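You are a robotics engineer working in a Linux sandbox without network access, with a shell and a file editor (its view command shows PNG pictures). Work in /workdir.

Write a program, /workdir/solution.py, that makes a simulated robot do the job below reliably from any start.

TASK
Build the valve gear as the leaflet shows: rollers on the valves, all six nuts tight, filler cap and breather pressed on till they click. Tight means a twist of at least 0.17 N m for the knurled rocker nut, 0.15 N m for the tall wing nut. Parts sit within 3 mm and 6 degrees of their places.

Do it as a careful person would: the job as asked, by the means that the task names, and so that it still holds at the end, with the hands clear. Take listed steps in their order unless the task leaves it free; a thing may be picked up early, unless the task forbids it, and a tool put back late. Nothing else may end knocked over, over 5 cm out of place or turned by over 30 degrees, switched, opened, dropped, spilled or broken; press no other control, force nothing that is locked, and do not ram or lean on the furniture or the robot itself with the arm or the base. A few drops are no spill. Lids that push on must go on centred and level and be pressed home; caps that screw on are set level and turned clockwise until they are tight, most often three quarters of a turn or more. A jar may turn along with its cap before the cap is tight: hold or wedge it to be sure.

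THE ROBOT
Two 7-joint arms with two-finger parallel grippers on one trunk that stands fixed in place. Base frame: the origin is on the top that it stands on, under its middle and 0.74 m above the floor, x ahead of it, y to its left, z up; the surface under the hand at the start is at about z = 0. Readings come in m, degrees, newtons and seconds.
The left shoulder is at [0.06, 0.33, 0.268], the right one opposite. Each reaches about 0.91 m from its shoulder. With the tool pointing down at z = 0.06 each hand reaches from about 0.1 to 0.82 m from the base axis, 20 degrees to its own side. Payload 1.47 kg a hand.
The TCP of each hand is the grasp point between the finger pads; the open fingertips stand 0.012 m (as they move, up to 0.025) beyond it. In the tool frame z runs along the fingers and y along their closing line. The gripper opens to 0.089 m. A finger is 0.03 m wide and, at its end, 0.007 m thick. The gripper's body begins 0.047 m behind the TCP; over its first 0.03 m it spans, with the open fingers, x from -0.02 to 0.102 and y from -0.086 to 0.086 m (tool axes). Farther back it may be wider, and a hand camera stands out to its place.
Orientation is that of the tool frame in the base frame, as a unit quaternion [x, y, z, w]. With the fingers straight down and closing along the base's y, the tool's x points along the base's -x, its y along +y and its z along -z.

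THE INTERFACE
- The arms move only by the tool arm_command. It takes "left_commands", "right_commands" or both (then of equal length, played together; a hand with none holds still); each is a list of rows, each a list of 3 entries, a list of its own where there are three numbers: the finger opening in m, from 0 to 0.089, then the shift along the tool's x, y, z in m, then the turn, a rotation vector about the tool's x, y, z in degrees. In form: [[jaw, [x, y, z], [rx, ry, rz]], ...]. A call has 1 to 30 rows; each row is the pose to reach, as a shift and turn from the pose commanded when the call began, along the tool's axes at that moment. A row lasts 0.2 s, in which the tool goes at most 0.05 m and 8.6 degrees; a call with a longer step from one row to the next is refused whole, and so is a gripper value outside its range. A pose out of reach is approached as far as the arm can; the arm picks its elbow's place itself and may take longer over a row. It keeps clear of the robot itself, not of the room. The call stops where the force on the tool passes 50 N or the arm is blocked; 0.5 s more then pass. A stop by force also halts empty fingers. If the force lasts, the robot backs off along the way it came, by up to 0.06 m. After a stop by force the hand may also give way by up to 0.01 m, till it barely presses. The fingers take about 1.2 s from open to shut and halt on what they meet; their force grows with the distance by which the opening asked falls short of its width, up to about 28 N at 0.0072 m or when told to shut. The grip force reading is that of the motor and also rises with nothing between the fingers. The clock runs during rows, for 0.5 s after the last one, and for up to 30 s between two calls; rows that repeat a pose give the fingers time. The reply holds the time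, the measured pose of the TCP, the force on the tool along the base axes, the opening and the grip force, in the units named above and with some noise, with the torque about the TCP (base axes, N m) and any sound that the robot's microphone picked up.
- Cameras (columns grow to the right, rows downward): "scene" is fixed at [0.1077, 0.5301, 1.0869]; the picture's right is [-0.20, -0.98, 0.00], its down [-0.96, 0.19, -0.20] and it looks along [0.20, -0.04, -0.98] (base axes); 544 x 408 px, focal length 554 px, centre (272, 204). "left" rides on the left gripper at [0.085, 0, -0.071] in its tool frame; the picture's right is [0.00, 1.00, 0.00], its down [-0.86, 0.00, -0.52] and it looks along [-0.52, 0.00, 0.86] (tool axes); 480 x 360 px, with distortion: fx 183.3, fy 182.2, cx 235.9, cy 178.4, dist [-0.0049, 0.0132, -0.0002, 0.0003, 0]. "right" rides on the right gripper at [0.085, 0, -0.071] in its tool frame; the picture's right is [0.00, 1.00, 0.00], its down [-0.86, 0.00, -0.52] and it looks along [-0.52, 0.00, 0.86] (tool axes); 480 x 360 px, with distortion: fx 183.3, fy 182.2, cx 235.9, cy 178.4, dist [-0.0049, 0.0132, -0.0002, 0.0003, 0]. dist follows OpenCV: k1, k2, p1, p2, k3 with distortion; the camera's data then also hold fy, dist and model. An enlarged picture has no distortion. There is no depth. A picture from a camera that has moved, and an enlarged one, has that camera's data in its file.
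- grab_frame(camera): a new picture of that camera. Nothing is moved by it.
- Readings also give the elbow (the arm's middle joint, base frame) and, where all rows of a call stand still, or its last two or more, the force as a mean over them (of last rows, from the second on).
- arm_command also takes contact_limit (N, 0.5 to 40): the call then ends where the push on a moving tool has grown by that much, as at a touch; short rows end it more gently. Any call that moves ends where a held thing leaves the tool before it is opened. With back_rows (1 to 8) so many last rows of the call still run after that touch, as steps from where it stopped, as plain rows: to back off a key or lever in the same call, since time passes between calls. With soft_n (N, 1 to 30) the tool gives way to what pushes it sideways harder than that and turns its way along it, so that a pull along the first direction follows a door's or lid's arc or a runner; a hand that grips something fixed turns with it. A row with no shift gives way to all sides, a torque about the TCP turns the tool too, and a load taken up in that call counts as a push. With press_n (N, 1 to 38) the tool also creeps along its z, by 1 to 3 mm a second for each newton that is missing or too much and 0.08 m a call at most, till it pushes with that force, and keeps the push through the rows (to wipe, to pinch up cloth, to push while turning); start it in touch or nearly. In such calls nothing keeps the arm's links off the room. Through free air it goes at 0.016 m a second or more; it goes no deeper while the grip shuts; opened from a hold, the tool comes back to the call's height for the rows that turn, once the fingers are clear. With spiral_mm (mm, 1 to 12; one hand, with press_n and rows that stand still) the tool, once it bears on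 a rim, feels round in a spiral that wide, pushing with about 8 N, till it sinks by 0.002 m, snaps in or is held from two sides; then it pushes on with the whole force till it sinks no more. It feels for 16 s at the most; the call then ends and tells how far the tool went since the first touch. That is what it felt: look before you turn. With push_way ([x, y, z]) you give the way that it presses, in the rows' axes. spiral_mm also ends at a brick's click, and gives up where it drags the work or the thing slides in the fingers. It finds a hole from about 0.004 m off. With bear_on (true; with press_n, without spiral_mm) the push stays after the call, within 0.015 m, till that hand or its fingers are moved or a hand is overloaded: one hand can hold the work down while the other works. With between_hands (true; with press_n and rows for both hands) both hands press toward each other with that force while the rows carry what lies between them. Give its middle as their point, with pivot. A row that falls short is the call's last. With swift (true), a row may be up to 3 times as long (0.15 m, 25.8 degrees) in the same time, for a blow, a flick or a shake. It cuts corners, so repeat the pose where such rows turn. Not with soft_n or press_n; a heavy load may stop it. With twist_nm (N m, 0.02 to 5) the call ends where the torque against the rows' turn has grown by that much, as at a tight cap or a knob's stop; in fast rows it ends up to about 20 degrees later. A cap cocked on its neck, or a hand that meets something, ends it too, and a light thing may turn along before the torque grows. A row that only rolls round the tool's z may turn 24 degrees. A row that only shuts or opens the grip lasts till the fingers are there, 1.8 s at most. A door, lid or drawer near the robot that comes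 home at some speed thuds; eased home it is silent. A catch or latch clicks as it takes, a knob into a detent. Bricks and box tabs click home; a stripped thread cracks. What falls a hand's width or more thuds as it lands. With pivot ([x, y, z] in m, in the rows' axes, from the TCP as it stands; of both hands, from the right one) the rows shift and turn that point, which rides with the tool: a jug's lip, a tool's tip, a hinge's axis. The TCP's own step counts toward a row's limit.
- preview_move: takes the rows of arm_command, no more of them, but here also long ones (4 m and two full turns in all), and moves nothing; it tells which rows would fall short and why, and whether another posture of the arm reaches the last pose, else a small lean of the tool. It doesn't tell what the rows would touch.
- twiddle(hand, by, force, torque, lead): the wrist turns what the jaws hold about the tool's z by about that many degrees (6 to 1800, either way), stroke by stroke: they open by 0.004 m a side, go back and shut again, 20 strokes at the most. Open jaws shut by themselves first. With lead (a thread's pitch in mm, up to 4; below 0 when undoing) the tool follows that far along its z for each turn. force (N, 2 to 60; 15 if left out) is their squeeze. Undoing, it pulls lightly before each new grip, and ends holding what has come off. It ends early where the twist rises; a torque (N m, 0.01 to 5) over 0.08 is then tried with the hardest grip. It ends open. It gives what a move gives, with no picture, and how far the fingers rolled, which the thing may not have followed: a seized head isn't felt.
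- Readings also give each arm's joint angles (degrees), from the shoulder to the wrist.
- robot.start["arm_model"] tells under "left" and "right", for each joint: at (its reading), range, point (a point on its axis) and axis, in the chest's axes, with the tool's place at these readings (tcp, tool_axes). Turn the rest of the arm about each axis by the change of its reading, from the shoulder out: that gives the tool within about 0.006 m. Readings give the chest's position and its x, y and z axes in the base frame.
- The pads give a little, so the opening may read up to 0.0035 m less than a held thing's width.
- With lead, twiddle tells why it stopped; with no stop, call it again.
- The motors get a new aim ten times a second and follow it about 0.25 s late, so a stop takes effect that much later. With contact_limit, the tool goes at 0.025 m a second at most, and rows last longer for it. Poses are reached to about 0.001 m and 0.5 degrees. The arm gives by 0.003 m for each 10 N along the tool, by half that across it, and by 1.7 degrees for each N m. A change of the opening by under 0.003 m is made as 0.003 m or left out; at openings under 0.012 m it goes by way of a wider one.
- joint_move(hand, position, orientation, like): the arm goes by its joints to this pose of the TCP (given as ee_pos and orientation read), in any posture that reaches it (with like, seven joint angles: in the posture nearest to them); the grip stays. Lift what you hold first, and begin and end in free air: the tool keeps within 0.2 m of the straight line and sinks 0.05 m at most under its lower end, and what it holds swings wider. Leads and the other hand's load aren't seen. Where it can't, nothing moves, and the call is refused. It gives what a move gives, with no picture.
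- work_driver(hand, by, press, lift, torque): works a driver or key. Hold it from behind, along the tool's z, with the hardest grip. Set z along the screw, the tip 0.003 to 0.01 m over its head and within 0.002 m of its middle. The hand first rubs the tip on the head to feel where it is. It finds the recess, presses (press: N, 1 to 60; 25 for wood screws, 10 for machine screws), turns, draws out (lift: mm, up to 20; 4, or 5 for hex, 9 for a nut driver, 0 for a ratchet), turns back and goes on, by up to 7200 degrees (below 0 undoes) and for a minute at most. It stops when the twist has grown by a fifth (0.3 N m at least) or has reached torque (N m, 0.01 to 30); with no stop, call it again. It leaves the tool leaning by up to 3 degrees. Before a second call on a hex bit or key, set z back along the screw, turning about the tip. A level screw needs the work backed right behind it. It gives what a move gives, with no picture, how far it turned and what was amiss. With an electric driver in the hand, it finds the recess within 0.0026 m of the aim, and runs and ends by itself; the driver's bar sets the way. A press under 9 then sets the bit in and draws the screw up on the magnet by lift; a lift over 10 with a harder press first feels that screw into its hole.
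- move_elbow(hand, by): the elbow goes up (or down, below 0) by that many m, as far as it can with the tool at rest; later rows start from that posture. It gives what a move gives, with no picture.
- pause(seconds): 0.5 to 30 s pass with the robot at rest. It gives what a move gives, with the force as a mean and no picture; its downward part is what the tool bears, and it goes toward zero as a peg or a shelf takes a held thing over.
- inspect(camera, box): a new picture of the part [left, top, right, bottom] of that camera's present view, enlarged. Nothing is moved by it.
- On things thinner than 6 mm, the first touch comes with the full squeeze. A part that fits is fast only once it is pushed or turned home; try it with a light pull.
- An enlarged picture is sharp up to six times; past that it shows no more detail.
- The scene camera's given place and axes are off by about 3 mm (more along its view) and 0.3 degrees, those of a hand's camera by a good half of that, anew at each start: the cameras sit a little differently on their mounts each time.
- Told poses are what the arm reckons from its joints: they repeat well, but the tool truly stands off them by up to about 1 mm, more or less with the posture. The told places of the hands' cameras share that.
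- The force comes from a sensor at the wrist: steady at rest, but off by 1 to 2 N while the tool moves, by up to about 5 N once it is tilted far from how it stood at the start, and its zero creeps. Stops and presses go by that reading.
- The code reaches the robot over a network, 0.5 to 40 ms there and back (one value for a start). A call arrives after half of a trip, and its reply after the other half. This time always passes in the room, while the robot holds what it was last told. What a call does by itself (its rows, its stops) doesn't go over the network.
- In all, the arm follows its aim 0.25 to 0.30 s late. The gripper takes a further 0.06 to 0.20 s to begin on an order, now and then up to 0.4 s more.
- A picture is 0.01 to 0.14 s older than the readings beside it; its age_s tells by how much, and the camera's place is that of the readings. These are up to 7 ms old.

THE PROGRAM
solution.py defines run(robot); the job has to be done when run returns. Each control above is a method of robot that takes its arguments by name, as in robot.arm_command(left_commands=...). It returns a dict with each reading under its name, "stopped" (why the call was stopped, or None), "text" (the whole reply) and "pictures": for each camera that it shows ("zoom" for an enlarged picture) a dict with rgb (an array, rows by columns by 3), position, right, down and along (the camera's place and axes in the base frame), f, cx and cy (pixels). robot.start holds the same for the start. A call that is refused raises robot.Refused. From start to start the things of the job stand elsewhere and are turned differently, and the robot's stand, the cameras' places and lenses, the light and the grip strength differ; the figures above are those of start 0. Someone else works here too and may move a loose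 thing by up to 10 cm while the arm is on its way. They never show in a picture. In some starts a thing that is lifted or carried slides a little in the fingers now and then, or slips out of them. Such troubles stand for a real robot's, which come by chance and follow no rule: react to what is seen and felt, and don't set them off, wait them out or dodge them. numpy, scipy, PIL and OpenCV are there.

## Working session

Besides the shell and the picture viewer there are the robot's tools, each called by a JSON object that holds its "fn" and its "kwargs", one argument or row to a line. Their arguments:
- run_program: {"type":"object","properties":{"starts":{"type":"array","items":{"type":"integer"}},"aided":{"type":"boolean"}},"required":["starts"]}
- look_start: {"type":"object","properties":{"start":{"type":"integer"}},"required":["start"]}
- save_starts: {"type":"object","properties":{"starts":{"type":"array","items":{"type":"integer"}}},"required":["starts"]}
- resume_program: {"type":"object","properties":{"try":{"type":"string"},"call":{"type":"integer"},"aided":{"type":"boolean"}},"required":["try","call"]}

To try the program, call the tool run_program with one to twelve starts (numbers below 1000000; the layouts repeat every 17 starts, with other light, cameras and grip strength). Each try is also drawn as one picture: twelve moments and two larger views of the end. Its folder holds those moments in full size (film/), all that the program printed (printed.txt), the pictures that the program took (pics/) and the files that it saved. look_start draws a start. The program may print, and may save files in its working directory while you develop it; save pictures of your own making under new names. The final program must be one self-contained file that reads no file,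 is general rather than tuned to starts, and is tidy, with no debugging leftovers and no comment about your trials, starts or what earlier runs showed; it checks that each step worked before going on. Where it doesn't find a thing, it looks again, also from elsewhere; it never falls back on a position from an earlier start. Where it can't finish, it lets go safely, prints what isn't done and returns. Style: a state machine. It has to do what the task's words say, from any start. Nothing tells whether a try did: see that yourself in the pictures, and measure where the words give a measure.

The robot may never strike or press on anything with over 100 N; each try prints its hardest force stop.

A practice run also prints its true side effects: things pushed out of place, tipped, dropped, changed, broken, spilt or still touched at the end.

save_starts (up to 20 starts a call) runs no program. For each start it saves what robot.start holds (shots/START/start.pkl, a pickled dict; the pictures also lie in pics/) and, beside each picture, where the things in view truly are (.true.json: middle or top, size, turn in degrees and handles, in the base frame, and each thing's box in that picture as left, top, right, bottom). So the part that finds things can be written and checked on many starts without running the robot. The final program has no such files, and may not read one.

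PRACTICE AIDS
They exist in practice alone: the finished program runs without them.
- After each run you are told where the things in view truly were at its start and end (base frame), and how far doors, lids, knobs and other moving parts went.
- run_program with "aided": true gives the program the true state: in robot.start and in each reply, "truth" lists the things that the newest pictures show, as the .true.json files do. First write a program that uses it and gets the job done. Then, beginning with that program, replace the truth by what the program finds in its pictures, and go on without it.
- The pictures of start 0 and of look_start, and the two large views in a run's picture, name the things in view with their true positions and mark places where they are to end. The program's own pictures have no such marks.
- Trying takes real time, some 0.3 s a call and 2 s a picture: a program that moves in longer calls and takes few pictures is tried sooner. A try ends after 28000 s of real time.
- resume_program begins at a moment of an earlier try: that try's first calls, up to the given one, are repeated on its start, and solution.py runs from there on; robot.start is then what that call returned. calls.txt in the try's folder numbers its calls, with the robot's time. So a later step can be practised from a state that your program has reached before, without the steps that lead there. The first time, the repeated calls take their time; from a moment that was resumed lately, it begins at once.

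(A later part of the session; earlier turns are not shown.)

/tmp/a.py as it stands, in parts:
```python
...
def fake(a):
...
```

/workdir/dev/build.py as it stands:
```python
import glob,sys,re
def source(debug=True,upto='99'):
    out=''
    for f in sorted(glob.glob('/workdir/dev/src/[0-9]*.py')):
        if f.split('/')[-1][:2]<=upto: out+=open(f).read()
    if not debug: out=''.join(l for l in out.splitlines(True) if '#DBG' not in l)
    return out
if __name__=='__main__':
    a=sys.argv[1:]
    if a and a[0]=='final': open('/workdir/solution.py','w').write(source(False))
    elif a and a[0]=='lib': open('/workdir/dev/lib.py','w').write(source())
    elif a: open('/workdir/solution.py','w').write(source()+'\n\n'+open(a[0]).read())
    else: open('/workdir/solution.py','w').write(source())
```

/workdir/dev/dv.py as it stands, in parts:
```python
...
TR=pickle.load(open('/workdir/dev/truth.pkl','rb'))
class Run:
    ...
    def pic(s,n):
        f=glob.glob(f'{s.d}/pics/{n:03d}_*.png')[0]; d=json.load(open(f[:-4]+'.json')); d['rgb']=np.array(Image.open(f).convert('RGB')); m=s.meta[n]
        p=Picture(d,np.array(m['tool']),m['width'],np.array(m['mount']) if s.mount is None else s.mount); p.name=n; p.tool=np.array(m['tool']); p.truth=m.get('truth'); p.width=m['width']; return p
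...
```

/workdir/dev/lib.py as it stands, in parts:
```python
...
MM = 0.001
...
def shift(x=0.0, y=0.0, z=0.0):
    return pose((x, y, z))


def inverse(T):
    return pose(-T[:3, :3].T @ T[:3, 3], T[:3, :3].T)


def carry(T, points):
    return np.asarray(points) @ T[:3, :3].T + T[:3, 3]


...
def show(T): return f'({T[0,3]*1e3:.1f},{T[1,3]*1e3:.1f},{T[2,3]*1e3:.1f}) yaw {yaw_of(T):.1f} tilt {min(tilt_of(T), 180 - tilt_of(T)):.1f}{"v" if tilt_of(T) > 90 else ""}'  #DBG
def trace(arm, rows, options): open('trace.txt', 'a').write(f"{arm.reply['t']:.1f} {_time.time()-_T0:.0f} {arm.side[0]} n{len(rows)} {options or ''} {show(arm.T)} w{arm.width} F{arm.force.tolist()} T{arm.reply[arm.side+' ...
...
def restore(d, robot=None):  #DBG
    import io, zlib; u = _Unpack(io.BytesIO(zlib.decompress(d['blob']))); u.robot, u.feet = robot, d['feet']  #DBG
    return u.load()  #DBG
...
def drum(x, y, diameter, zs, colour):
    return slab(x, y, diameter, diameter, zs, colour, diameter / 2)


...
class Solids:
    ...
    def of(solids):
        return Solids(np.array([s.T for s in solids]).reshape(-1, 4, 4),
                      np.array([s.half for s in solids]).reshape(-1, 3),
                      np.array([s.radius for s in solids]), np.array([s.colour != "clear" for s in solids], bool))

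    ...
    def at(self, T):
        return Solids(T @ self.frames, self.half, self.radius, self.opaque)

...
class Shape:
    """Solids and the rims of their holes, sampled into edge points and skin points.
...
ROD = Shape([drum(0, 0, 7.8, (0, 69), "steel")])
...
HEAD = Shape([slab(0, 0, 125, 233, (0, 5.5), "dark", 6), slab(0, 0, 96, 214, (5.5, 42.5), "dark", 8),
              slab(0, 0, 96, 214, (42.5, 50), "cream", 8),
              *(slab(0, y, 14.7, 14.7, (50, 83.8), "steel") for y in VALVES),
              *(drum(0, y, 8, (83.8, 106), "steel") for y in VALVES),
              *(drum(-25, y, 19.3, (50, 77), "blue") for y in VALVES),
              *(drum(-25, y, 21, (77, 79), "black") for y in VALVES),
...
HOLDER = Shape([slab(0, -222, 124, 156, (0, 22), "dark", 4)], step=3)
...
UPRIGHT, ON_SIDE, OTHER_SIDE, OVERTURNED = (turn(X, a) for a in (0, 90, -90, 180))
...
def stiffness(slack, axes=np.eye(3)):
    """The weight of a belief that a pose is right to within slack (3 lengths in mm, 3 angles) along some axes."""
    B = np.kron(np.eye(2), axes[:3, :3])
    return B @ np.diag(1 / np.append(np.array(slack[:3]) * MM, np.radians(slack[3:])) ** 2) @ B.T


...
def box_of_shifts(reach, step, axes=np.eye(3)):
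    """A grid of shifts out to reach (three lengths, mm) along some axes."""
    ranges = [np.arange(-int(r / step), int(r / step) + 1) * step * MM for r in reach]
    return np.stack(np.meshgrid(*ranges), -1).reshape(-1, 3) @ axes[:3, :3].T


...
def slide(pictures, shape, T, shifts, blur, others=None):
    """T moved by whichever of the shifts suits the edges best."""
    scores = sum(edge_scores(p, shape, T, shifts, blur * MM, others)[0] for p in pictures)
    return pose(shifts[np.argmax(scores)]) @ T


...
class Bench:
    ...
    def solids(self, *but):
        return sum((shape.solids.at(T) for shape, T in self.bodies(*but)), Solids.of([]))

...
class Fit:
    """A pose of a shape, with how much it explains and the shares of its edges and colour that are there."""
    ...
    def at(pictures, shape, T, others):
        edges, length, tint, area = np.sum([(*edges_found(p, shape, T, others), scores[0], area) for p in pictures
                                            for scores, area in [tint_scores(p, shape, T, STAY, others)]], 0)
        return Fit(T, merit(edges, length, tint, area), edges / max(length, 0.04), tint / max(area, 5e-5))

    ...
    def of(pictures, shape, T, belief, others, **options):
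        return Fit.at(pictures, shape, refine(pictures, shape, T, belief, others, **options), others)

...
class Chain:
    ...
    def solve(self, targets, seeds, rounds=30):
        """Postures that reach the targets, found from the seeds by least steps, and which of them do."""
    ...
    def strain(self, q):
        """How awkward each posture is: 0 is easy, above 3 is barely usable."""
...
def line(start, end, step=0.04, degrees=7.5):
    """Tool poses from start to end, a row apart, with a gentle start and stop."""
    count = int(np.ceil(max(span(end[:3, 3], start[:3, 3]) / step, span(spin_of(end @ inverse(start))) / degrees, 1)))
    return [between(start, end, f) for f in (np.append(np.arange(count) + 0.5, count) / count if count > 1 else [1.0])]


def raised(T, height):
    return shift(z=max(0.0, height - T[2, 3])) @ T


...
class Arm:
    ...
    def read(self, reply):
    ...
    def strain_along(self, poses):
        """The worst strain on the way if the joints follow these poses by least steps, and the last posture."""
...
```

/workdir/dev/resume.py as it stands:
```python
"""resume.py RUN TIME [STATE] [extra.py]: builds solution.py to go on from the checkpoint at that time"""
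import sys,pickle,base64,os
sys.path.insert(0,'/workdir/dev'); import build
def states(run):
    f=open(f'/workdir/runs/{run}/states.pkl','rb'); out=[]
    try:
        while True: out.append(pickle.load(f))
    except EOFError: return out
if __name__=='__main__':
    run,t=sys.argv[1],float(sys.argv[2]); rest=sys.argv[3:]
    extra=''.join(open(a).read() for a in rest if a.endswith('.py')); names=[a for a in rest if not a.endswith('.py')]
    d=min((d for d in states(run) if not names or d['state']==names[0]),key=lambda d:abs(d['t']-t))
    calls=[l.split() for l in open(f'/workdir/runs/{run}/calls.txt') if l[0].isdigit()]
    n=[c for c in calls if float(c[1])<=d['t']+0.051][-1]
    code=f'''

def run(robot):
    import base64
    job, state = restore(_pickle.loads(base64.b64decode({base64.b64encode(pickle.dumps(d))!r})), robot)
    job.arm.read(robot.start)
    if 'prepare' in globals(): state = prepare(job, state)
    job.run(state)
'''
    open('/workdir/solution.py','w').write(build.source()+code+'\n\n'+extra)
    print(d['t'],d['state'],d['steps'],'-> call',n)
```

```bash
cd /workdir; cat > /tmp/b.py <<'EOF'
from dv import *
import re
NEW=Shape([drum(0,0,8,(4,66),'steel'),drum(0,0,6.7,(1.1,68.9),'steel'),drum(0,0,3.9,(0,70),'steel')])
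def tip(p,T): 
    a=carry(inverse(p.tool),carry(T,[(0,0,0),(0,0,0.07)]))/MM; return a
res={'old':[],'new':[]}
for name in sys.argv[1:]:
    R=Run(name); holds=[]; cur=None; H=shift(*TR[R.start%17]['H'],0); o=HOLDER.solids.at(H)+HEAD.solids.at(H)
    for l in R.log:
        m=re.match(r'\d+ cpu\d+ (\w+) (\d+) (.*)',l)
        if m:
            cur=(m[1],m[3])
            if cur==('PICK','pushrod'): holds.append([])
        m=re.match(r'  hold (\d+) ',l)
        if m and cur[1]=='pushrod': holds[-1].append(int(m[1]))
    for hs in holds[:4]:
        line_=''
        for tag,sh,dz in (('old',ROD,0.0798),('new',NEW,0.0803)):
            xs=[]
            for n in hs[:2]:
                p=R.pic(n); T=p.tool@shift(z=dz)@OVERTURNED
                T=slide([p],sh,T,box_of_shifts((3,0,0),0.5,p.tool),0.6,o) if tag=='new' else T
                f=Fit.of([p],sh,T,stiffness((0.6,0.2,0.3,0.2,0.2,0.5) if tag=='old' else (1,0.2,0.3,0.2,0.3,0.5),p.tool),o,**({} if tag=='old' else dict(tolerances=(0.7,0.5,0.35,0.35))))
                a=tip(p,f.T); xs.append(a[0,0]); line_+=f' {tag} x{a[0,0]:5.1f} z{a[0,2]:.1f} e{f.edges:.2f} m{f.merit:3.0f}'
            if len(xs)==2: res[tag].append(xs)
        print(name[4:],line_)
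for k,v in res.items(): v=np.array(v); print(k,v.mean(0),v.std(0),(v[:,1]-v[:,0]).mean(),(v[:,1]-v[:,0]).std())
EOF
./py /tmp/b.py 031_start107 031_start101 031_start102 031_start103 031_start104 031_start105 031_start108 030_start94 030_start96
```

```text
start107  old x -1.0 z79.7 e0.68 m 43 old x  0.6 z79.8 e0.64 m 79 new x -0.4 z80.3 e0.69 m 54 new x -0.9 z80.3 e0.65 m 92
start107  old x -0.1 z79.8 e0.61 m 68 old x -1.4 z79.6 e0.59 m 75 new x -1.0 z80.2 e0.63 m 76 new x -1.0 z80.2 e0.60 m 83
start107  old x -2.5 z79.7 e0.64 m 50 old x -0.3 z79.6 e0.61 m 82 new x -2.4 z80.2 e0.67 m 66 new x -2.2 z80.2 e0.58 m 85
start107  old x  0.4 z80.0 e0.59 m 64 old x  0.1 z79.9 e0.54 m 72 new x -1.1 z80.4 e0.60 m 71 new x -1.3 z80.4 e0.57 m 82
start101  old x  0.1 z79.8 e0.61 m 32 old x  1.3 z79.9 e0.53 m 61 new x -0.9 z80.2 e0.67 m 45 new x -1.0 z80.3 e0.53 m 67
start101  old x -0.2 z80.0 e0.47 m 42 old x  1.1 z79.8 e0.56 m 62 new x -1.2 z80.6 e0.55 m 55 new x -0.7 z80.3 e0.57 m 69
start101  old x -1.5 z79.7 e0.54 m 61 old x -0.9 z80.0 e0.58 m 67 new x -0.7 z80.4 e0.57 m 71 new x -0.4 z80.2 e0.57 m 71
start101  old x  0.2 z80.0 e0.56 m 58 old x  0.7 z79.9 e0.59 m 62 new x -0.5 z80.2 e0.57 m 67 new x -0.2 z80.2 e0.55 m 63
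start102  old x -0.6 z79.9 e0.64 m 42 old x -0.6 z79.9 e0.63 m 73 new x -1.1 z80.2 e0.65 m 52 new x -1.0 z80.2 e0.62 m 77
start102  old x -0.4 z79.6 e0.58 m 64 old x -0.4 z79.7 e0.57 m 66 new x -1.6 z80.2 e0.61 m 74 new x -1.7 z80.2 e0.60 m 77
start102  old x -0.9 z79.8 e0.55 m 61 old x -0.2 z79.8 e0.55 m 56 new x -1.5 z80.2 e0.59 m 72 new x -1.4 z80.2 e0.58 m 66
start102  old x -0.0 z79.9 e0.60 m 50 old x  0.6 z80.0 e0.60 m 59 new x -0.3 z80.3 e0.61 m 59 new x -0.5 z80.3 e0.61 m 69
start103  old x -0.9 z79.8 e0.64 m 52 old x -0.5 z79.9 e0.60 m 72 new x  0.0 z80.4 e0.66 m 63 new x  0.5 z80.3 e0.61 m 81
start103  old x -0.4 z79.8 e0.67 m 69 old x -0.5 z79.9 e0.62 m 64 new x -0.4 z80.1 e0.66 m 77 new x  0.0 z80.1 e0.62 m 77
start103  old x -1.1 z79.7 e0.62 m 72 old x -0.7 z79.7 e0.64 m 74 new x -1.3 z80.2 e0.60 m 76 new x -1.5 z80.2 e0.65 m 84
start103  old x -0.9 z79.9 e0.58 m 51 old x -1.0 z79.9 e0.66 m 70 new x -1.9 z80.4 e0.55 m 54 new x -1.0 z80.2 e0.60 m 74
start104  old x -0.1 z79.9 e0.67 m 54 old x  0.6 z79.9 e0.63 m 66 new x -0.8 z80.3 e0.69 m 63 new x -0.4 z80.2 e0.59 m 69
start104  old x  0.2 z80.0 e0.56 m 48 old x -0.3 z79.7 e0.54 m 68 new x -0.7 z80.5 e0.60 m 58 new x -0.4 z80.3 e0.56 m 78
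start104  old x -0.2 z79.5 e0.64 m 57 old x -0.4 z79.8 e0.54 m 70 new x -1.1 z80.0 e0.66 m 70 new x -0.7 z80.2 e0.55 m 78
start104  old x  0.5 z79.8 e0.65 m 64 old x  0.2 z79.8 e0.57 m 61 new x -0.8 z80.2 e0.63 m 70 new x -1.1 z80.3 e0.56 m 67
start105  old x -0.6 z79.9 e0.72 m 58 old x -0.0 z79.5 e0.70 m 87 new x -0.2 z80.3 e0.69 m 63 new x  0.7 z80.2 e0.68 m 93
start105  old x  0.0 z79.8 e0.62 m 74 old x -0.0 z80.0 e0.56 m 59 new x -1.1 z80.3 e0.64 m 83 new x -1.4 z80.4 e0.54 m 64
start105  old x -0.3 z79.8 e0.57 m 66 old x -0.3 z79.7 e0.59 m 63 new x -1.7 z80.3 e0.57 m 72 new x -2.0 z80.4 e0.58 m 70
start105  old x -1.0 z79.8 e0.63 m 63 old x -0.4 z79.7 e0.63 m 77 new x -0.3 z80.3 e0.64 m 75 new x  0.2 z80.2 e0.63 m 85
start108  old x -0.3 z79.6 e0.60 m 33 old x  0.4 z79.7 e0.57 m 68 new x -0.2 z80.3 e0.67 m 50 new x -0.6 z80.2 e0.61 m 78
start108  old x  0.4 z79.8 e0.68 m 66 old x -0.1 z79.9 e0.54 m 59 new x -0.6 z80.1 e0.69 m 74 new x -1.2 z80.3 e0.53 m 64
start108  old x  0.2 z79.9 e0.65 m 71 old x  0.4 z79.9 e0.67 m 69 new x -1.2 z80.3 e0.64 m 77 new x -0.7 z80.3 e0.63 m 75
start108  old x -0.1 z79.8 e0.62 m 54 old x -0.2 z79.6 e0.60 m 60 new x -1.2 z80.2 e0.62 m 60 new x -1.6 z80.1 e0.58 m 65
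start94  old x  0.0 z79.9 e0.60 m 64 old x  0.2 z79.8 e0.58 m 64 new x -1.2 z80.4 e0.63 m 72 new x -0.8 z80.2 e0.57 m 70
start94  old x  0.0 z80.1 e0.55 m 54 old x  0.3 z80.1 e0.39 m 41 new x  0.9 z80.2 e0.48 m 51 new x -1.3 z80.5 e0.37 m 42
start94  old x -0.7 z79.9 e0.58 m 74 old x  1.0 z79.8 e0.65 m 66 new x -1.0 z80.2 e0.61 m 84 new x -1.0 z80.2 e0.61 m 71
start94  old x -1.2 z79.8 e0.60 m 54 old x  0.5 z79.6 e0.62 m 71 new x -1.3 z80.4 e0.66 m 73 new x -1.9 z80.3 e0.62 m 76
start96  old x -0.7 z79.8 e0.69 m 47 old x  0.7 z79.7 e0.61 m 77 new x -1.0 z80.2 e0.71 m 59 new x -0.7 z80.2 e0.62 m 86
start96  old x -0.4 z79.8 e0.60 m 55 old x -1.2 z79.7 e0.60 m 78 new x -1.5 z80.3 e0.62 m 63 new x -1.4 z80.2 e0.59 m 84
start96  old x -0.2 z80.0 e0.65 m 66 old x  0.5 z80.1 e0.62 m 68 new x -0.6 z80.2 e0.65 m 74 new x -0.4 z80.3 e0.58 m 75
start96  old x -0.2 z79.9 e0.63 m 50 old x -1.4 z79.6 e0.60 m 76 new x -1.3 z80.4 e0.65 m 63 new x -0.8 z80.3 e0.60 m 82
old [-0.4019 -0.0397] [0.6099 0.6699] 0.36215569703277284 0.7898409698383715
new [-0.9212 -0.8838] [0.5992 0.6463] 0.03732200139860705 0.5500582008114376
```

```bash
cd /workdir; tail -32 runs/031_start107/trace.txt | cut -c1-260; grep -n "twiddle" runs/031_start107/log.txt | cut -c1-170; grep -n "twiddle" runs/031_start107/calls.txt | tail -3 | cut -c1-600
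```

```text
1173.2 1150 l n13 {'contact_limit': 6} (289.3,172.1,132.7) yaw -120.3 tilt 0.4v w0.0228 F[0.0, -0.2, 1.1] T[-0.01, 0.02, 0.0] q[-69, -53, 75, 141, -125, -70, 31] stopped in row 9 (left hand): the force on the tool changed by as much as was asked; the commanded
1204.0 1172 l n2  (290.2,173.1,130.0) yaw 59.3 tilt 0.5v w0.0344 F[0.1, 0.0, 0.6] T[-0.02, 0.01, 0.0] q[-60, -11, 86, 135, -164, -47, -105] 
1243.5 1201 l n2  (290.0,173.1,129.0) yaw 59.1 tilt 0.9v w0.0344 F[0.3, -0.1, 0.5] T[0.01, 0.03, 0.0] q[-60, -11, 87, 135, -164, -46, -106] 
1304.3 1241 l n2  (289.5,173.2,126.5) yaw -17.5 tilt 0.8v w0.0344 F[0.5, -0.1, 0.3] T[0.01, 0.05, 0.0] q[-66, -4, 97, 134, -174, -45, -171] 
1352.5 1280 l n2  (290.2,173.1,124.5) yaw 161.7 tilt 1.7v w0.0344 F[0.2, -0.2, 0.5] T[0.02, 0.01, 0.0] q[-68, -42, 78, 141, -130, -61, -42] 
1404.8 1320 l n2  (290.0,172.5,122.3) yaw -91.1 tilt 1.7v w0.0816 F[0.3, -0.2, 0.4] T[0.02, 0.02, 0.0] q[-75, -67, 75, 144, -114, -80, 49] 
1405.7 1321 l n2  (290.0,172.5,122.3) yaw -91.1 tilt 1.7v w0.0816 F[0.5, -0.2, 0.5] T[0.03, 0.05, 0.0] q[-75, -67, 75, 144, -114, -80, 49] 
1408.7 1322 l n12 {'contact_limit': 8} (289.5,172.3,172.1) yaw -91.1 tilt 1.7v w0.0816 F[0.3, -0.3, 0.1] T[0.03, 0.04, 0.0] q[-70, -56, 69, 139, -126, -78, 58] 
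1411.8 1324 l n9  (203.8,418.0,118.8) yaw -89.8 tilt 12.6v w0.04 F[0.5, -0.2, 0.3] T[0.03, 0.04, 0.0] q[-89, -15, 59, 149, -172, -50, 53] 
1413.9 1326 l n7  (159.1,461.3,89.5) yaw -94.0 tilt 27.8v w0.04 F[0.4, -0.4, 0.1] T[0.06, 0.04, 0.0] q[-100, 8, 18, 148, -162, -50, -6] 
1419.0 1332 l n6  (159.9,461.3,270.1) yaw -93.9 tilt 27.5v w0.04 F[0.5, -0.4, 0.1] T[0.06, 0.05, -0.01] q[-97, -16, 15, 136, -161, -84, -1] 
refused [ -65.  -45.   20.  145. -166.  -79.  108.] (180.6,377.4,270.0) yaw -17.8 tilt 0.2v joint_move was refused: it found no way there; nothing moved
1421.7 1333 l n0 joint_move [ -68.  -43.   20.  144. -166.  -79.   99.] (180.8,383.2,270.3) yaw -24.1 tilt 2.1v w0.04 F[0.5, -0.1, 0.2] T[0.01, 0.07, 0.0] q[-69, -43, 20, 144, -166, -79, 99] 
refused [ -65.  -45.   20.  145. -166.  -79.  108.] (180.6,377.4,270.0) yaw -17.8 tilt 0.2v joint_move was refused: it found no way there; nothing moved
1422.9 1335 l n2  (181.1,376.9,269.1) yaw -17.7 tilt 0.4v w0.04 F[0.5, -0.1, 0.5] T[0.01, 0.06, 0.01] q[-63, -45, 19, 145, -167, -78, 110] 
1425.3 1336 l n7  (180.4,376.5,76.7) yaw -17.7 tilt 0.3v w0.034 F[0.4, 0.0, 0.6] T[0.0, 0.04, 0.01] q[-46, -22, 18, 166, -169, -35, 124] 
1426.3 1337 l n2  (181.5,376.2,57.9) yaw -17.7 tilt 0.2v w0.034 F[0.5, -0.1, 0.5] T[0.01, 0.06, 0.0] q[-46, -18, 19, 167, -169, -30, 125] 
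1427.9 1338 l n5 {'contact_limit': 5} (182.3,377.0,46.3) yaw -17.7 tilt 0.3v w0.034 F[0.4, -0.1, 0.5] T[0.02, 0.05, 0.01] q[-47, -14, 20, 167, -169, -27, 126] 
1430.1 1339 l n8 {'contact_limit': 5} (181.7,376.6,31.6) yaw -17.7 tilt 0.3v w0.034 F[0.4, -0.2, 0.5] T[0.02, 0.04, 0.0] q[-48, -10, 22, 167, -170, -23, 127] 
1431.6 1340 l n2  (181.7,376.6,31.6) yaw -17.7 tilt 0.3v w0.0224 F[0.2, -0.1, 0.5] T[0.02, 0.0, 0.01] q[-48, -10, 22, 167, -170, -23, 127] 
1434.2 1342 l n10 {'contact_limit': 12} (181.7,376.8,61.2) yaw -17.7 tilt 0.2v w0.0224 F[0.5, -0.1, 0.0] T[0.02, 0.06, 0.0] q[-47, -18, 20, 167, -168, -31, 124] 
1435.1 1343 l n2  (181.9,376.9,86.7) yaw -17.7 tilt 0.3v w0.0224 F[0.4, -0.2, 0.0] T[0.03, 0.04, 0.0] q[-47, -24, 18, 166, -168, -38, 123] 
1438.6 1347 l n12  (289.3,211.2,196.0) yaw -90.2 tilt 0.3v w0.0224 F[0.3, 0.0, 0.0] T[0.0, 0.03, 0.0] q[-21, -13, 41, 133, -170, -57, 104] 
1439.6 1348 l n2  (290.2,212.4,195.6) yaw -90.1 tilt 0.3v w0.0224 F[0.5, -0.3, 0.0] T[0.04, 0.06, 0.0] q[-21, -13, 41, 133, -170, -57, 104] 
1443.3 1352 l n16 {'contact_limit': 4} (290.1,212.1,143.5) yaw -90.2 tilt 0.4v w0.0224 F[0.4, -0.2, 0.3] T[0.03, 0.04, 0.01] q[-22, -6, 46, 137, -174, -48, 110] 
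1444.6 1353 l n2  (290.2,211.8,143.6) yaw -90.2 tilt 0.3v w0.0224 F[0.4, -0.2, 0.0] T[0.02, 0.05, 0.01] q[-22, -6, 46, 137, -174, -48, 110] 
1446.7 1355 l n13 {'contact_limit': 6} (290.1,211.4,133.4) yaw -90.2 tilt 0.3v w0.0224 F[0.1, 0.2, 0.8] T[0.0, 0.0, 0.0] q[-22, -5, 47, 137, -176, -46, 112] stopped in row 8 (left hand): the force on the tool changed by as much as was asked; the commanded pose
1485.7 1383 l n2  (291.3,212.3,132.1) yaw -17.2 tilt 0.3v w0.0296 F[0.4, -0.2, 0.3] T[0.02, 0.04, 0.0] q[-13, -4, 38, 138, -176, -46, -174] 
1486.7 1384 l n2  (291.3,212.3,132.1) yaw -17.2 tilt 0.3v w0.0296 F[0.4, -0.1, 0.3] T[0.01, 0.05, 0.01] q[-13, -4, 38, 138, -176, -46, -174] 
1489.8 1385 l n12 {'contact_limit': 8} (290.4,210.8,182.6) yaw -17.2 tilt 0.3v w0.0296 F[0.2, -0.5, 0.4] T[0.06, 0.02, 0.0] q[-4, -9, 28, 134, -175, -54, -176] 
1492.5 1387 l n10 {'contact_limit': 10} (290.1,210.3,222.2) yaw -16.7 tilt 0.3v w0.0296 F[0.2, -0.3, 0.3] T[0.05, 0.02, 0.0] q[2, -12, 22, 130, -175, -61, -176] 
1523.2 1554 l n2  (290.1,210.3,231.8) yaw -16.7 tilt 0.3v w0.0296 F[0.3, -0.2, 0.3] T[0.02, 0.03, 0.0] q[2, -12, 22, 128, -175, -63, -176] 
344:  twiddle (289.9,132.6,131.3) yaw 59.6 tilt 0.6v 5.3 540.0 None  0.0344
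345:  twiddle (290.0,133.6,129.0) yaw 59.5 tilt 0.7v 3.0 540.0 None  0.0344
346:  twiddle (289.5,132.7,126.4) yaw 59.0 tilt 1.2v 0.4 540.0 None  0.0344
347:  twiddle (289.5,133.1,124.2) yaw 58.6 tilt 1.4v -1.8 540.0 None  0.0344
348:  twiddle (289.6,133.1,125.1) yaw 41.1 tilt 1.1v -0.9 10.0 the twist at the wrist rose to the torque asked for  0.0344
369:  twiddle (289.9,173.1,131.3) yaw 59.3 tilt 0.5v 5.7 540.0 None  0.0344
370:  twiddle (290.0,173.0,128.0) yaw 59.1 tilt 0.9v 2.4 540.0 None  0.0344
371:  twiddle (289.5,173.2,126.5) yaw -17.5 tilt 0.8v 0.9 437.0 None  0.0344
372:  twiddle (290.3,173.2,125.3) yaw 161.7 tilt 1.7v -0.3 540.0 None  0.0344
373:  twiddle (290.0,172.5,122.3) yaw -91.1 tilt 1.7v -3.4 223.0 the twist at the wrist rose to the torque asked for  0.0816
394:  twiddle (291.3,212.3,132.1) yaw -17.2 tilt 0.3v 6.3 263.0 the arm has no room for the strokes  0.0228
556:556 1351.5 s twiddle
558:558 1403.8 s twiddle
586:586 1484.5 s twiddle
```

```bash
cd /workdir; cat dev/src/45_bench.py
```

```text
# ---------------------------------------------------------------- what is known to be on the bench

@dataclass(eq=False)
class Part:
    kind: Kind
    T: np.ndarray
    clarity: float = 1.5  # how plainly it last showed
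    measured: bool = False
    is_fast: bool = False  # screwed tight or clicked on
    fitted: bool = False
    setbacks: int = 0
    moves: int = 0  # how often it was laid down on the way to its seat

    @property
    def shape(self):
        return self.kind.shape

    @property
    def centre(self):
        return carry(self.T, self.shape.centre)

    @property
    def is_sure(self):
        return self.clarity > 1

    @property
    def stands(self):
        """Whether it is a long part that stands on end, as in its hole or on its peg."""
        return bool(self.kind.homes) and tilt_of(self.T) < 25


class Bench:
    """The station's pose, the parts found so far and the robot's own fixed pieces."""

    def __init__(self, feet):
        self.feet, self.station, self.parts = feet, None, []
        self.leaflet = None  # its pose in the station's frame
        self.mirages = []  # places at which a close look showed nothing
        self.failed_tools = []  # tool poses at which taking a part or laying it down has failed
        base = [drum(0, 0, 126, (0, 12), "steel"), drum(0, 0, 96, (12, 300), "steel"),
                block((-108, -40), (-30, 30), (0, 45), "steel")]
        mast = [drum(0, 0, 90, (0, 55), "steel"), block((-60, 78), (-27, 27), (55, 105), "black"),
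                drum(0, 0, 45, (105, 600), "black")]
        self.robot = Shape(mast + [moved(pose(foot), solid) for foot in feet for solid in base], step=6)

    def bodies(self, *but):
        """The shapes and poses of all things but some parts or fixed shapes."""
        fixed = [(self.robot, pose())]
        if self.station is not None:
            fixed += [(shape, self.station) for shape in (HEAD, HOLDER, TRAY, RACK, NEIGHBOURS) if shape not in but]
            fixed += [(LEAFLET, self.station @ self.leaflet)]
        return fixed + [(part.shape, part.T) for part in self.parts if part not in but]

    def solids(self, *but):
        return sum((shape.solids.at(T) for shape, T in self.bodies(*but)), Solids.of([]))

    def loose(self, kind=None):
        return [part for part in self.parts if not part.fitted and kind in (None, part.kind)]

    def neighbours(self, part, within):
        """The loose parts that come so near to a part, the nearest first."""
        solids = part.shape.solids.at(part.T)
        gaps = {other: solids.distance(carry(other.T, other.shape.cloud[::5])).min() for other in self.loose()}
        return sorted((other for other in gaps if other is not part and gaps[other] < within), key=gaps.get)

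    def unsure(self):
        return [part for part in self.parts if not part.is_sure]

    def surplus(self, kind):
        return sum(part.kind is kind and part.is_sure for part in self.parts) - len(kind.seats)

    def missing(self):
        return [kind for kind in LEAFLET_ORDER if self.surplus(kind) < 0]

    def is_known(self, guess):
        return any(span(guess.centre, part.centre) < 0.01 for part in self.parts if part.is_sure)

    def note(self, part):
        """Takes a part into the list, in place of less plain guesses at the same thing; tells whether it did."""
        rivals = [other for other in self.loose() if span(other.centre[:2], part.centre[:2]) < (
            0.012 if other.is_sure and part.is_sure else 0.025)]
        if (part.clarity < 0.6 or any(other.is_sure or other.clarity > part.clarity for other in rivals)
                or part.clarity < 1.4 and any(span(place[:2], part.centre[:2]) < 0.02 for place in self.mirages)):
            return False
        self.parts = [other for other in self.parts if other not in rivals] + [part]
        return True

    def forget(self, part):
        self.parts.remove(part)
        self.mirages.append(part.centre)

    def within(self, points, margin=0.0):
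        """Which points lie over this station's share of the bench, grown by a margin."""
        xy = carry(inverse(self.station), points)[..., :2]
        return ((xy + margin > BENCH_TOP[0]) & (xy - margin < BENCH_TOP[1])).all(-1)

    def covers(self, points):
        """Which points lie where a part can be: over the bench, but not behind the leaflet or in the robot."""
        behind, along, _ = carry(inverse(self.station @ self.leaflet), points).T
        return (self.within(points, 0.015) & ((behind < -0.002) | (np.abs(along) > 0.222))
                & (self.robot.solids.distance(points) > 0.004))

    def floor(self, point):
        """The height of the bench, or of the plate on it, under a point."""
        plates = Solids.of([HEAD.list[0], HEAD.list[2], HOLDER.list[0], *TRAY.list[:5], *RACK.list[:3]]).at(self.station)
        under = (np.abs(plates.local(point[None]))[:, 0, :2] < plates.half[:, :2]).all(1)
        return max((plates.frames[:, 2, 3] + plates.half[:, 2])[under], default=0.0)

    def levelled(self, shape, T):
        """The pose nearest to T in which the shape lies squarely on the floor under it."""
        up = max(np.vstack([T[:3, :3].T, -T[:3, :3].T]), key=lambda axis: axis[2])
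        T = centred(shape, swung(up, Z) @ pose(axes=T[:3, :3]), carry(T, shape.centre))
        return shift(z=self.floor(carry(T, shape.centre)) - carry(T, shape.cloud)[:, 2].min()) @ T

    def resting(self, shape, turned, picture, pixel):
        """The pose of a shape, turned so, whose centre a pixel shows if it lies on the floor."""
        height = shape.height(turned)
        floor = self.floor(picture.on_level(pixel, height + 0.01))
        return centred(shape, turned, picture.on_level(pixel, height + floor * (floor < 0.03)))

    def can_lie(self, part):
        """Whether a part in this pose would be on a stand or on the bench, and neither hang in the air nor be sunk."""
        stands = self.station @ np.array(part.kind.homes + part.kind.seats)
        if part.stands and (np.abs(part.T - stands)[:, :3, 3] < (0.005, 0.005, 0.03)).all(1).any():
            return True
        cloud = carry(part.T, part.shape.cloud)
        depth = -min((STATION.solids + RACK.solids).at(self.station).distance(cloud).min(), cloud[:, 2].min())
        fall = -Relief(self.solids(part)).rise(part.T[None], columns(part.shape.cloud), 2)[0]
        return depth < 6 * MM and fall < 5 * MM and self.covers(part.centre[None])[0]

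    def obstacles(self, *but):
        return Obstacles([carry(T, shape.cloud) for shape, T in self.bodies(*but)])


class Obstacles:
    """Points on the surfaces of things, to measure gaps against."""

    def __init__(self, clouds):
        self.clouds = [(cloud, cloud.min(0), cloud.max(0)) for cloud in clouds]

    def gap(self, solids, most=0.02):
        """The gap between the solids and the nearest thing, the bench top included, up to most."""
        extent = (np.abs(solids.frames[:, :3, :3]) * solids.half[:, None]).sum(2)
        low, high = solids.frames[:, :3, 3] - extent, solids.frames[:, :3, 3] + extent
        gap = min(most, low[:, 2].min())
        for cloud, cloud_low, cloud_high in self.clouds:
            close = ((low - most < cloud_high) & (high + most > cloud_low)).all(1)
            if close.any():
                inside = ((cloud > low[close].min(0) - most) & (cloud < high[close].max(0) + most)).all(1)
                if inside.any():
                    gap = min(gap, solids[close].distances(cloud[inside]).min())
        return gap


class Relief:
    """The bench as seen from above: the height of the highest thing on each square millimetre."""
    CORNER = np.array([-0.4, -0.7, 0])

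    def __init__(self, solids):
        self.heights, self.grown = np.zeros((1800, 1300), np.float32), {}
        for hull in sorted(solids.hulls(), key=lambda hull: hull[:, 2].max()):
            pixels = np.round((hull - self.CORNER)[:, :2] / MM).astype(np.int32)
            cv2.fillConvexPoly(self.heights, cv2.convexHull(pixels), float(hull[:, 2].max()))

    def usual_height(self, points):
        return float(np.median(sample(self.heights, (points - self.CORNER)[None, :, :2] / MM)))

    def rise(self, tools, points, leeway):
        """How far each tool pose has to rise for its points to be above all things, grown by leeway (mm)."""
        if leeway not in self.grown:
            disc = cv2.getStructuringElement(cv2.MORPH_ELLIPSE, (2 * abs(leeway) + 1,) * 2)
            self.grown[leeway] = (cv2.dilate if leeway > 0 else cv2.erode)(self.heights, disc)
        rows, rises = (pose(-self.CORNER) @ tools).astype(np.float32), [np.zeros(0)]
        for i in range(0, len(rows), 200):
            x, y, z = (rows[i:i + 200, k] @ points for k in range(3))
            rises.append((cv2.remap(self.grown[leeway], x / MM, y / MM, cv2.INTER_NEAREST) - z).max(1))
        return np.concatenate(rises)
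```

```bash
cd /workdir; cat > /tmp/b.py <<'EOF'
exec(open('/tmp/a.py').read().split("for name in sys.argv")[0])
S=states('031_start107')
ms=[s for s in S if getattr(s['state'],'name',s['state'])=='MEASURE']
job,_=restore(ms[-1]); a=job.arm; fake(a); print(a.q,show(a.T),a.chain.low,a.chain.high)
print('strain',a.chain.strain(a.q[None]))
for h in (0.2,0.27,0.36):
    for back in (0,0.06):
        begin=raised(a.aim@shift(z=-back*(a.aim[2,3]<h)),h)
        print(h,back,a.strain_along(line(a.aim,begin)))
print(a.chain.solve(a.aim,a.q[None],6),a.chain.solve(a.aim,a.q[None],30))
EOF
./py /tmp/b.py
```

```text
[   2.   -11.7   21.9  129.5 -175.2  -61.3 -175.5] (290.1,210.3,222.2) yaw -16.7 tilt 0.3v [-175. -116. -175.   -3. -175.  -95. -175.] [175. 118. 175. 181. 175. 178. 175.]
strain [6.8203]
0.2 0 (inf, array([   2. ,  -11.7,   21.9,  129.5, -175.2,  -61.3, -175.5]))
0.2 0.06 (inf, array([   2. ,  -11.7,   21.9,  129.5, -175.2,  -61.3, -175.5]))
0.27 0 (inf, array([   2. ,  -11.7,   21.9,  129.5, -175.2,  -61.3, -175.5]))
0.27 0.06 (inf, array([   2. ,  -11.7,   21.9,  129.5, -175.2,  -61.3, -175.5]))
0.36 0 (inf, array([   2. ,  -11.7,   21.9,  129.5, -175.2,  -61.3, -175.5]))
0.36 0.06 (inf, array([   2. ,  -11.7,   21.9,  129.5, -175.2,  -61.3, -175.5]))
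(array([[   7.7677,  -10.878 ,   17.1584,  129.4362, -174.    ,  -61.1418, -174.    ]]), array([False])) (array([[   7.7672,  -10.8779,   17.1589,  129.4362, -174.    ,  -61.1418, -174.    ]]), array([False]))
```

```bash
cd /workdir; grep -h "twiddle (" runs/02[456]_*/log.txt runs/03*/log.txt | sed 's/.*v [-0-9.]* [-0-9.]* //' | sed 's/ *0\.0[0-9]*$//' | sort | uniq -c; cat > /tmp/b.py <<'EOF'
import glob,re
for d in sorted(glob.glob('runs/026_*')+glob.glob('runs/03[01]_*')):
    L=open(d+'/log.txt').read().split('\n'); T=[(float(l.split()[0]),eval(l[l.index(' q[')+2:l.index(']',l.index(' q['))+1])) for l in open(d+'/trace.txt') if l[0].isdigit() and l.split()[2]=='l']
    out=[]
    for l in L:
        m=re.match(r'(\d+) cpu\d+ FASTEN (\d+) (.*)',l)
        if m:
            q=[q for t,q in T if t<=int(m[1])+0.5][-1]; out.append(m[3][0 if 'guide' not in m[3] else 8]+('-' if q[5]<0 else '')+('!' if q[3]>170 else ''))
    print(d[5:],' '.join(out))
EOF
python3 /tmp/b.py; sed -n 255,300p runs/031_start103/log.txt | cut -c1-220
```

```text
    216 None
    177 None 
      1 the arm has no room for the strokes
      3 the arm has no room for the strokes 
      2 the grip shut on nothing
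      2 the grip shut on nothing 
      8 the jaws are shut, and hold nothing 
     54 the twist at the wrist rose to the torque asked for
     89 the twist at the wrist rose to the torque asked for 
026_start85 p p p p g g r- r- r r k k k k g c w w b f
026_start86 p p p p g g r! r r r k k k k g c w w b f
026_start87 p p p p g g r r r r k k k- k k g c w w b f
026_start88 p p p p g g r! r r r k k k k- k g c w w b f
026_start89 p! p p p g! g r! r! r! r k! k! k! k g! c! w! w b f-
026_start90 p p p p g g r r- r r k k k k g c w w b f
026_start91 p p p p g g r- r r r! k k k k g c w w b f
026_start92 p p p p g g r r r r k k k k g c w w b f
030_start100 p p p p g g r r r r k k k k g c w w b f
030_start93 p p p p g g r r r r k k k k k! g c w w b f
030_start94 p p p p g g r r r r k k k k g c w- w b f
030_start95 p p p p g g r r r r k k k k g c w w b f
030_start96 p- p- p- p! g- g! r r- r- r- k! k- k- k! g! c! w! w b! f!
030_start97 p p p p g
030_start98 p p p p g g r r- r r k k k k g c w
030_start99 p p p p g g r r r r k k k k g c w w b f
031_start101 p p p p g g- r! r r r k k- k k g c w w b f
031_start102 p p p p g g r r r r- k k k k g c w w b f
031_start103 p p p p g g r! r! r r k k- k k k g c w w b f
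031_start104 p p p p g g r- r r r- k k- k k g c w w b f
031_start105 p p p p g g- r r r r k k k k g g c w w b f
031_start106 p! p! p
031_start107 p p p p g g r- r- r- r k- k- k-
031_start108 p p p p g g- r- r r- r k k k k g g c w w b f
  check [409] <(288.9,332.2,94.9) yaw 0.5 tilt 0.3 m98 e0.71 t0.92> [-1.  -0.8  1. ] 
758 cpu89 CHOOSE 9 
758 cpu89 MEASURE 9 knurled nut
  examined knurled nut [411, 413] <(164.1,309.2,-0.0) yaw -21.0 tilt 0.2 m177 e0.73 t0.80> from (165.5,309.5,1.1) yaw 141.9 tilt 3.5
764 cpu91 PLAN 9 knurled nut
  preview (175.4,304.8,30.6) yaw -20.9 tilt 11.2v left hand would fall short: row 1 (row 1: the arm would meet the robot's body; short by 0.081 m and 49.0 degrees; another posture of the arm reaches the last pose)
  plan move (175.4,304.8,30.6) yaw -20.9 tilt 11.2v G (12.2,0.0,30.6) yaw 0.0 tilt 11.2v w 0.022 open 0.034 9.0
764 cpu91 PICK 9 knurled nut
  swing (187.2,377.8,105.5) yaw -79.0 tilt 20.3v [  3. -51. -34. 172. -19.  75. -88.] -> (175.4,304.7,75.6) yaw -20.9 tilt 11.2v [ -21.  -26.   27.  148. -172.  -67.  158.] 2
  pre-grasp 423 <(165.5,309.4,0.1) yaw -21.0 tilt 0.2 m98 e0.69 t0.95> [1.4 0.2 0.1]
TROUBLE PICK the fingers were stopped 0.017 m short of the knurled nut
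784 cpu92 RECOVER 9 knurled nut
787 cpu92 CHOOSE 9 knurled nut
787 cpu92 MEASURE 9 knurled nut
  swing (183.9,302.4,86.2) yaw -21.0 tilt 11.4v [ -48.  -18.   54.  159. -164.  -44.  150.] -> (136.2,481.5,81.9) yaw -68.5 tilt 29.5v [ -91.    1.   -5.  132. -165.  -73.    9.] 1
  swing (137.4,481.0,82.2) yaw -68.9 tilt 29.6v [ -84.   11.   -9.  146. -157.  -51.    0.] -> (190.5,463.4,109.3) yaw -66.3 tilt 17.6v [ -44.  -43.    0.  144.   -1.   97. -111.] 2
  examined knurled nut [431, 438] <(182.6,398.2,0.5) yaw 17.0 tilt 0.3 m184 e0.80 t0.76> from (183.4,399.7,0.3) yaw -1.0 tilt 0.8
807 cpu94 PLAN 9 knurled nut
  preview (182.7,398.0,31.5) yaw 77.0 tilt 0.3v left hand would fall short: row 1 (row 1: joint 2, 4 at its end (1 is at the shoulder); short by 0.028 m and 40.0 degrees; another posture of the arm reaches the last pose)
  plan seat (182.7,398.0,31.5) yaw 77.0 tilt 0.3v G (0.0,0.0,31.0) yaw 60.0 tilt 0.0v w 0.022 open 0.034 3.0
807 cpu95 PICK 9 knurled nut
  swing (191.2,462.9,109.0) yaw -66.2 tilt 17.3v [ -42.  -33.   -2.  166.   -2.   65. -109.] -> (182.7,398.0,76.5) yaw 77.0 tilt 0.3v [ 17. -43. -21. 144. 165. -78. -99.] 2
  pre-grasp 447 <(183.4,399.3,0.5) yaw 17.0 tilt 0.3 m98 e0.75 t0.87> [ 0.7  1.1 -0. ]
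  gripped 0.0228 [-0.1  0.1  0.2] [0.  0.2 0. ]
  true 
  hold 454 <(183.3,399.1,55.7) yaw 17.0 tilt 0.3 m105 e0.74 t0.95> [-0.3 -0.2  0.1] [ 0.   0.1 -0. ] <(183.4,399.1,55.4) yaw 17.0 tilt 1.7 m108 e0.77 t0.96> [-0.3 -0.2  0.4] [-0.2  1.5 -0.1]
832 cpu96 FIT 9 knurled nut
  swing (183.7,399.4,86.8) yaw 77.0 tilt 0.2v [ 22. -27. -36. 165. 155. -41. -95.] -> (289.6,373.5,195.1) yaw 149.9 tilt 0.2v [ 47. -23. -45. 138. 162. -60. -16.] 1
  true 
  hold 460 <(290.1,372.6,112.1) yaw 89.8 tilt 0.3 m89 e0.65 t0.92> [-0.4  0.   0. ] [0.  0.1 0. ] <(290.5,372.4,111.0) yaw 89.6 tilt 1.7 m96 e0.69 t0.94> [-0.9  0.1  1.1] [-0.   1.9  0.2]
  head <(290.0,392.6,-0.1) yaw -0.1 tilt 0.1 m664 e0.64 t0.70> [ 0.1 -0.5 -0.1] error 0.2
  lowered to 8.0 [ 0.4  0.5 -0.1] [-0.07, -0.03, 0.0] stopped in row 8 (left hand): the force 
846 cpu98 FASTEN 9 knurled nut
  twiddle (290.2,373.1,130.9) yaw -30.1 tilt 0.5v 5.8 540.0 None  0.0348
  twiddle (290.1,372.5,128.6) yaw -30.0 tilt 0.6v 3.5 540.0 None  0.0348
  twiddle (290.6,372.3,127.8) yaw -31.4 tilt 1.1v 2.7 540.0 None  0.0344
  twiddle (290.2,372.2,125.8) yaw -31.6 tilt 1.3v 0.7 540.0 None  0.0344
  twiddle (289.2,371.8,134.1) yaw 147.2 tilt 1.2v 9.0 0.0 the grip shut on nothing  0.0
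TROUBLE FASTEN the knurled nut does not get tight
1034 cpu98 RECOVER 9 knurled nut
1037 cpu98 CHOOSE 9 knurled nut
1037 cpu98 MEASURE 9 knurled nut
  swing (313.5,334.8,213.5) yaw 148.0 tilt 10.2v [ 48. -22. -30. 138. 157. -58.  -0.] -> (328.1,329.0,206.9) yaw 101.1 tilt 15.4v [ -0. -26.  -0. 143.   1.  78. 101.] 2
  examined knurled nut [480, 486] <(290.1,373.4,94.5) yaw 12.6 tilt 2.9 m217 e0.80 t0.93> from (289.9,372.7,94.4) yaw 89.8 tilt 0.4
  third view 488 <(290.1,373.3,94.6) yaw -67.3 tilt 2.1 m276 e0.80 t0.76>
1051 cpu100 PLAN 9 knurled nut
```

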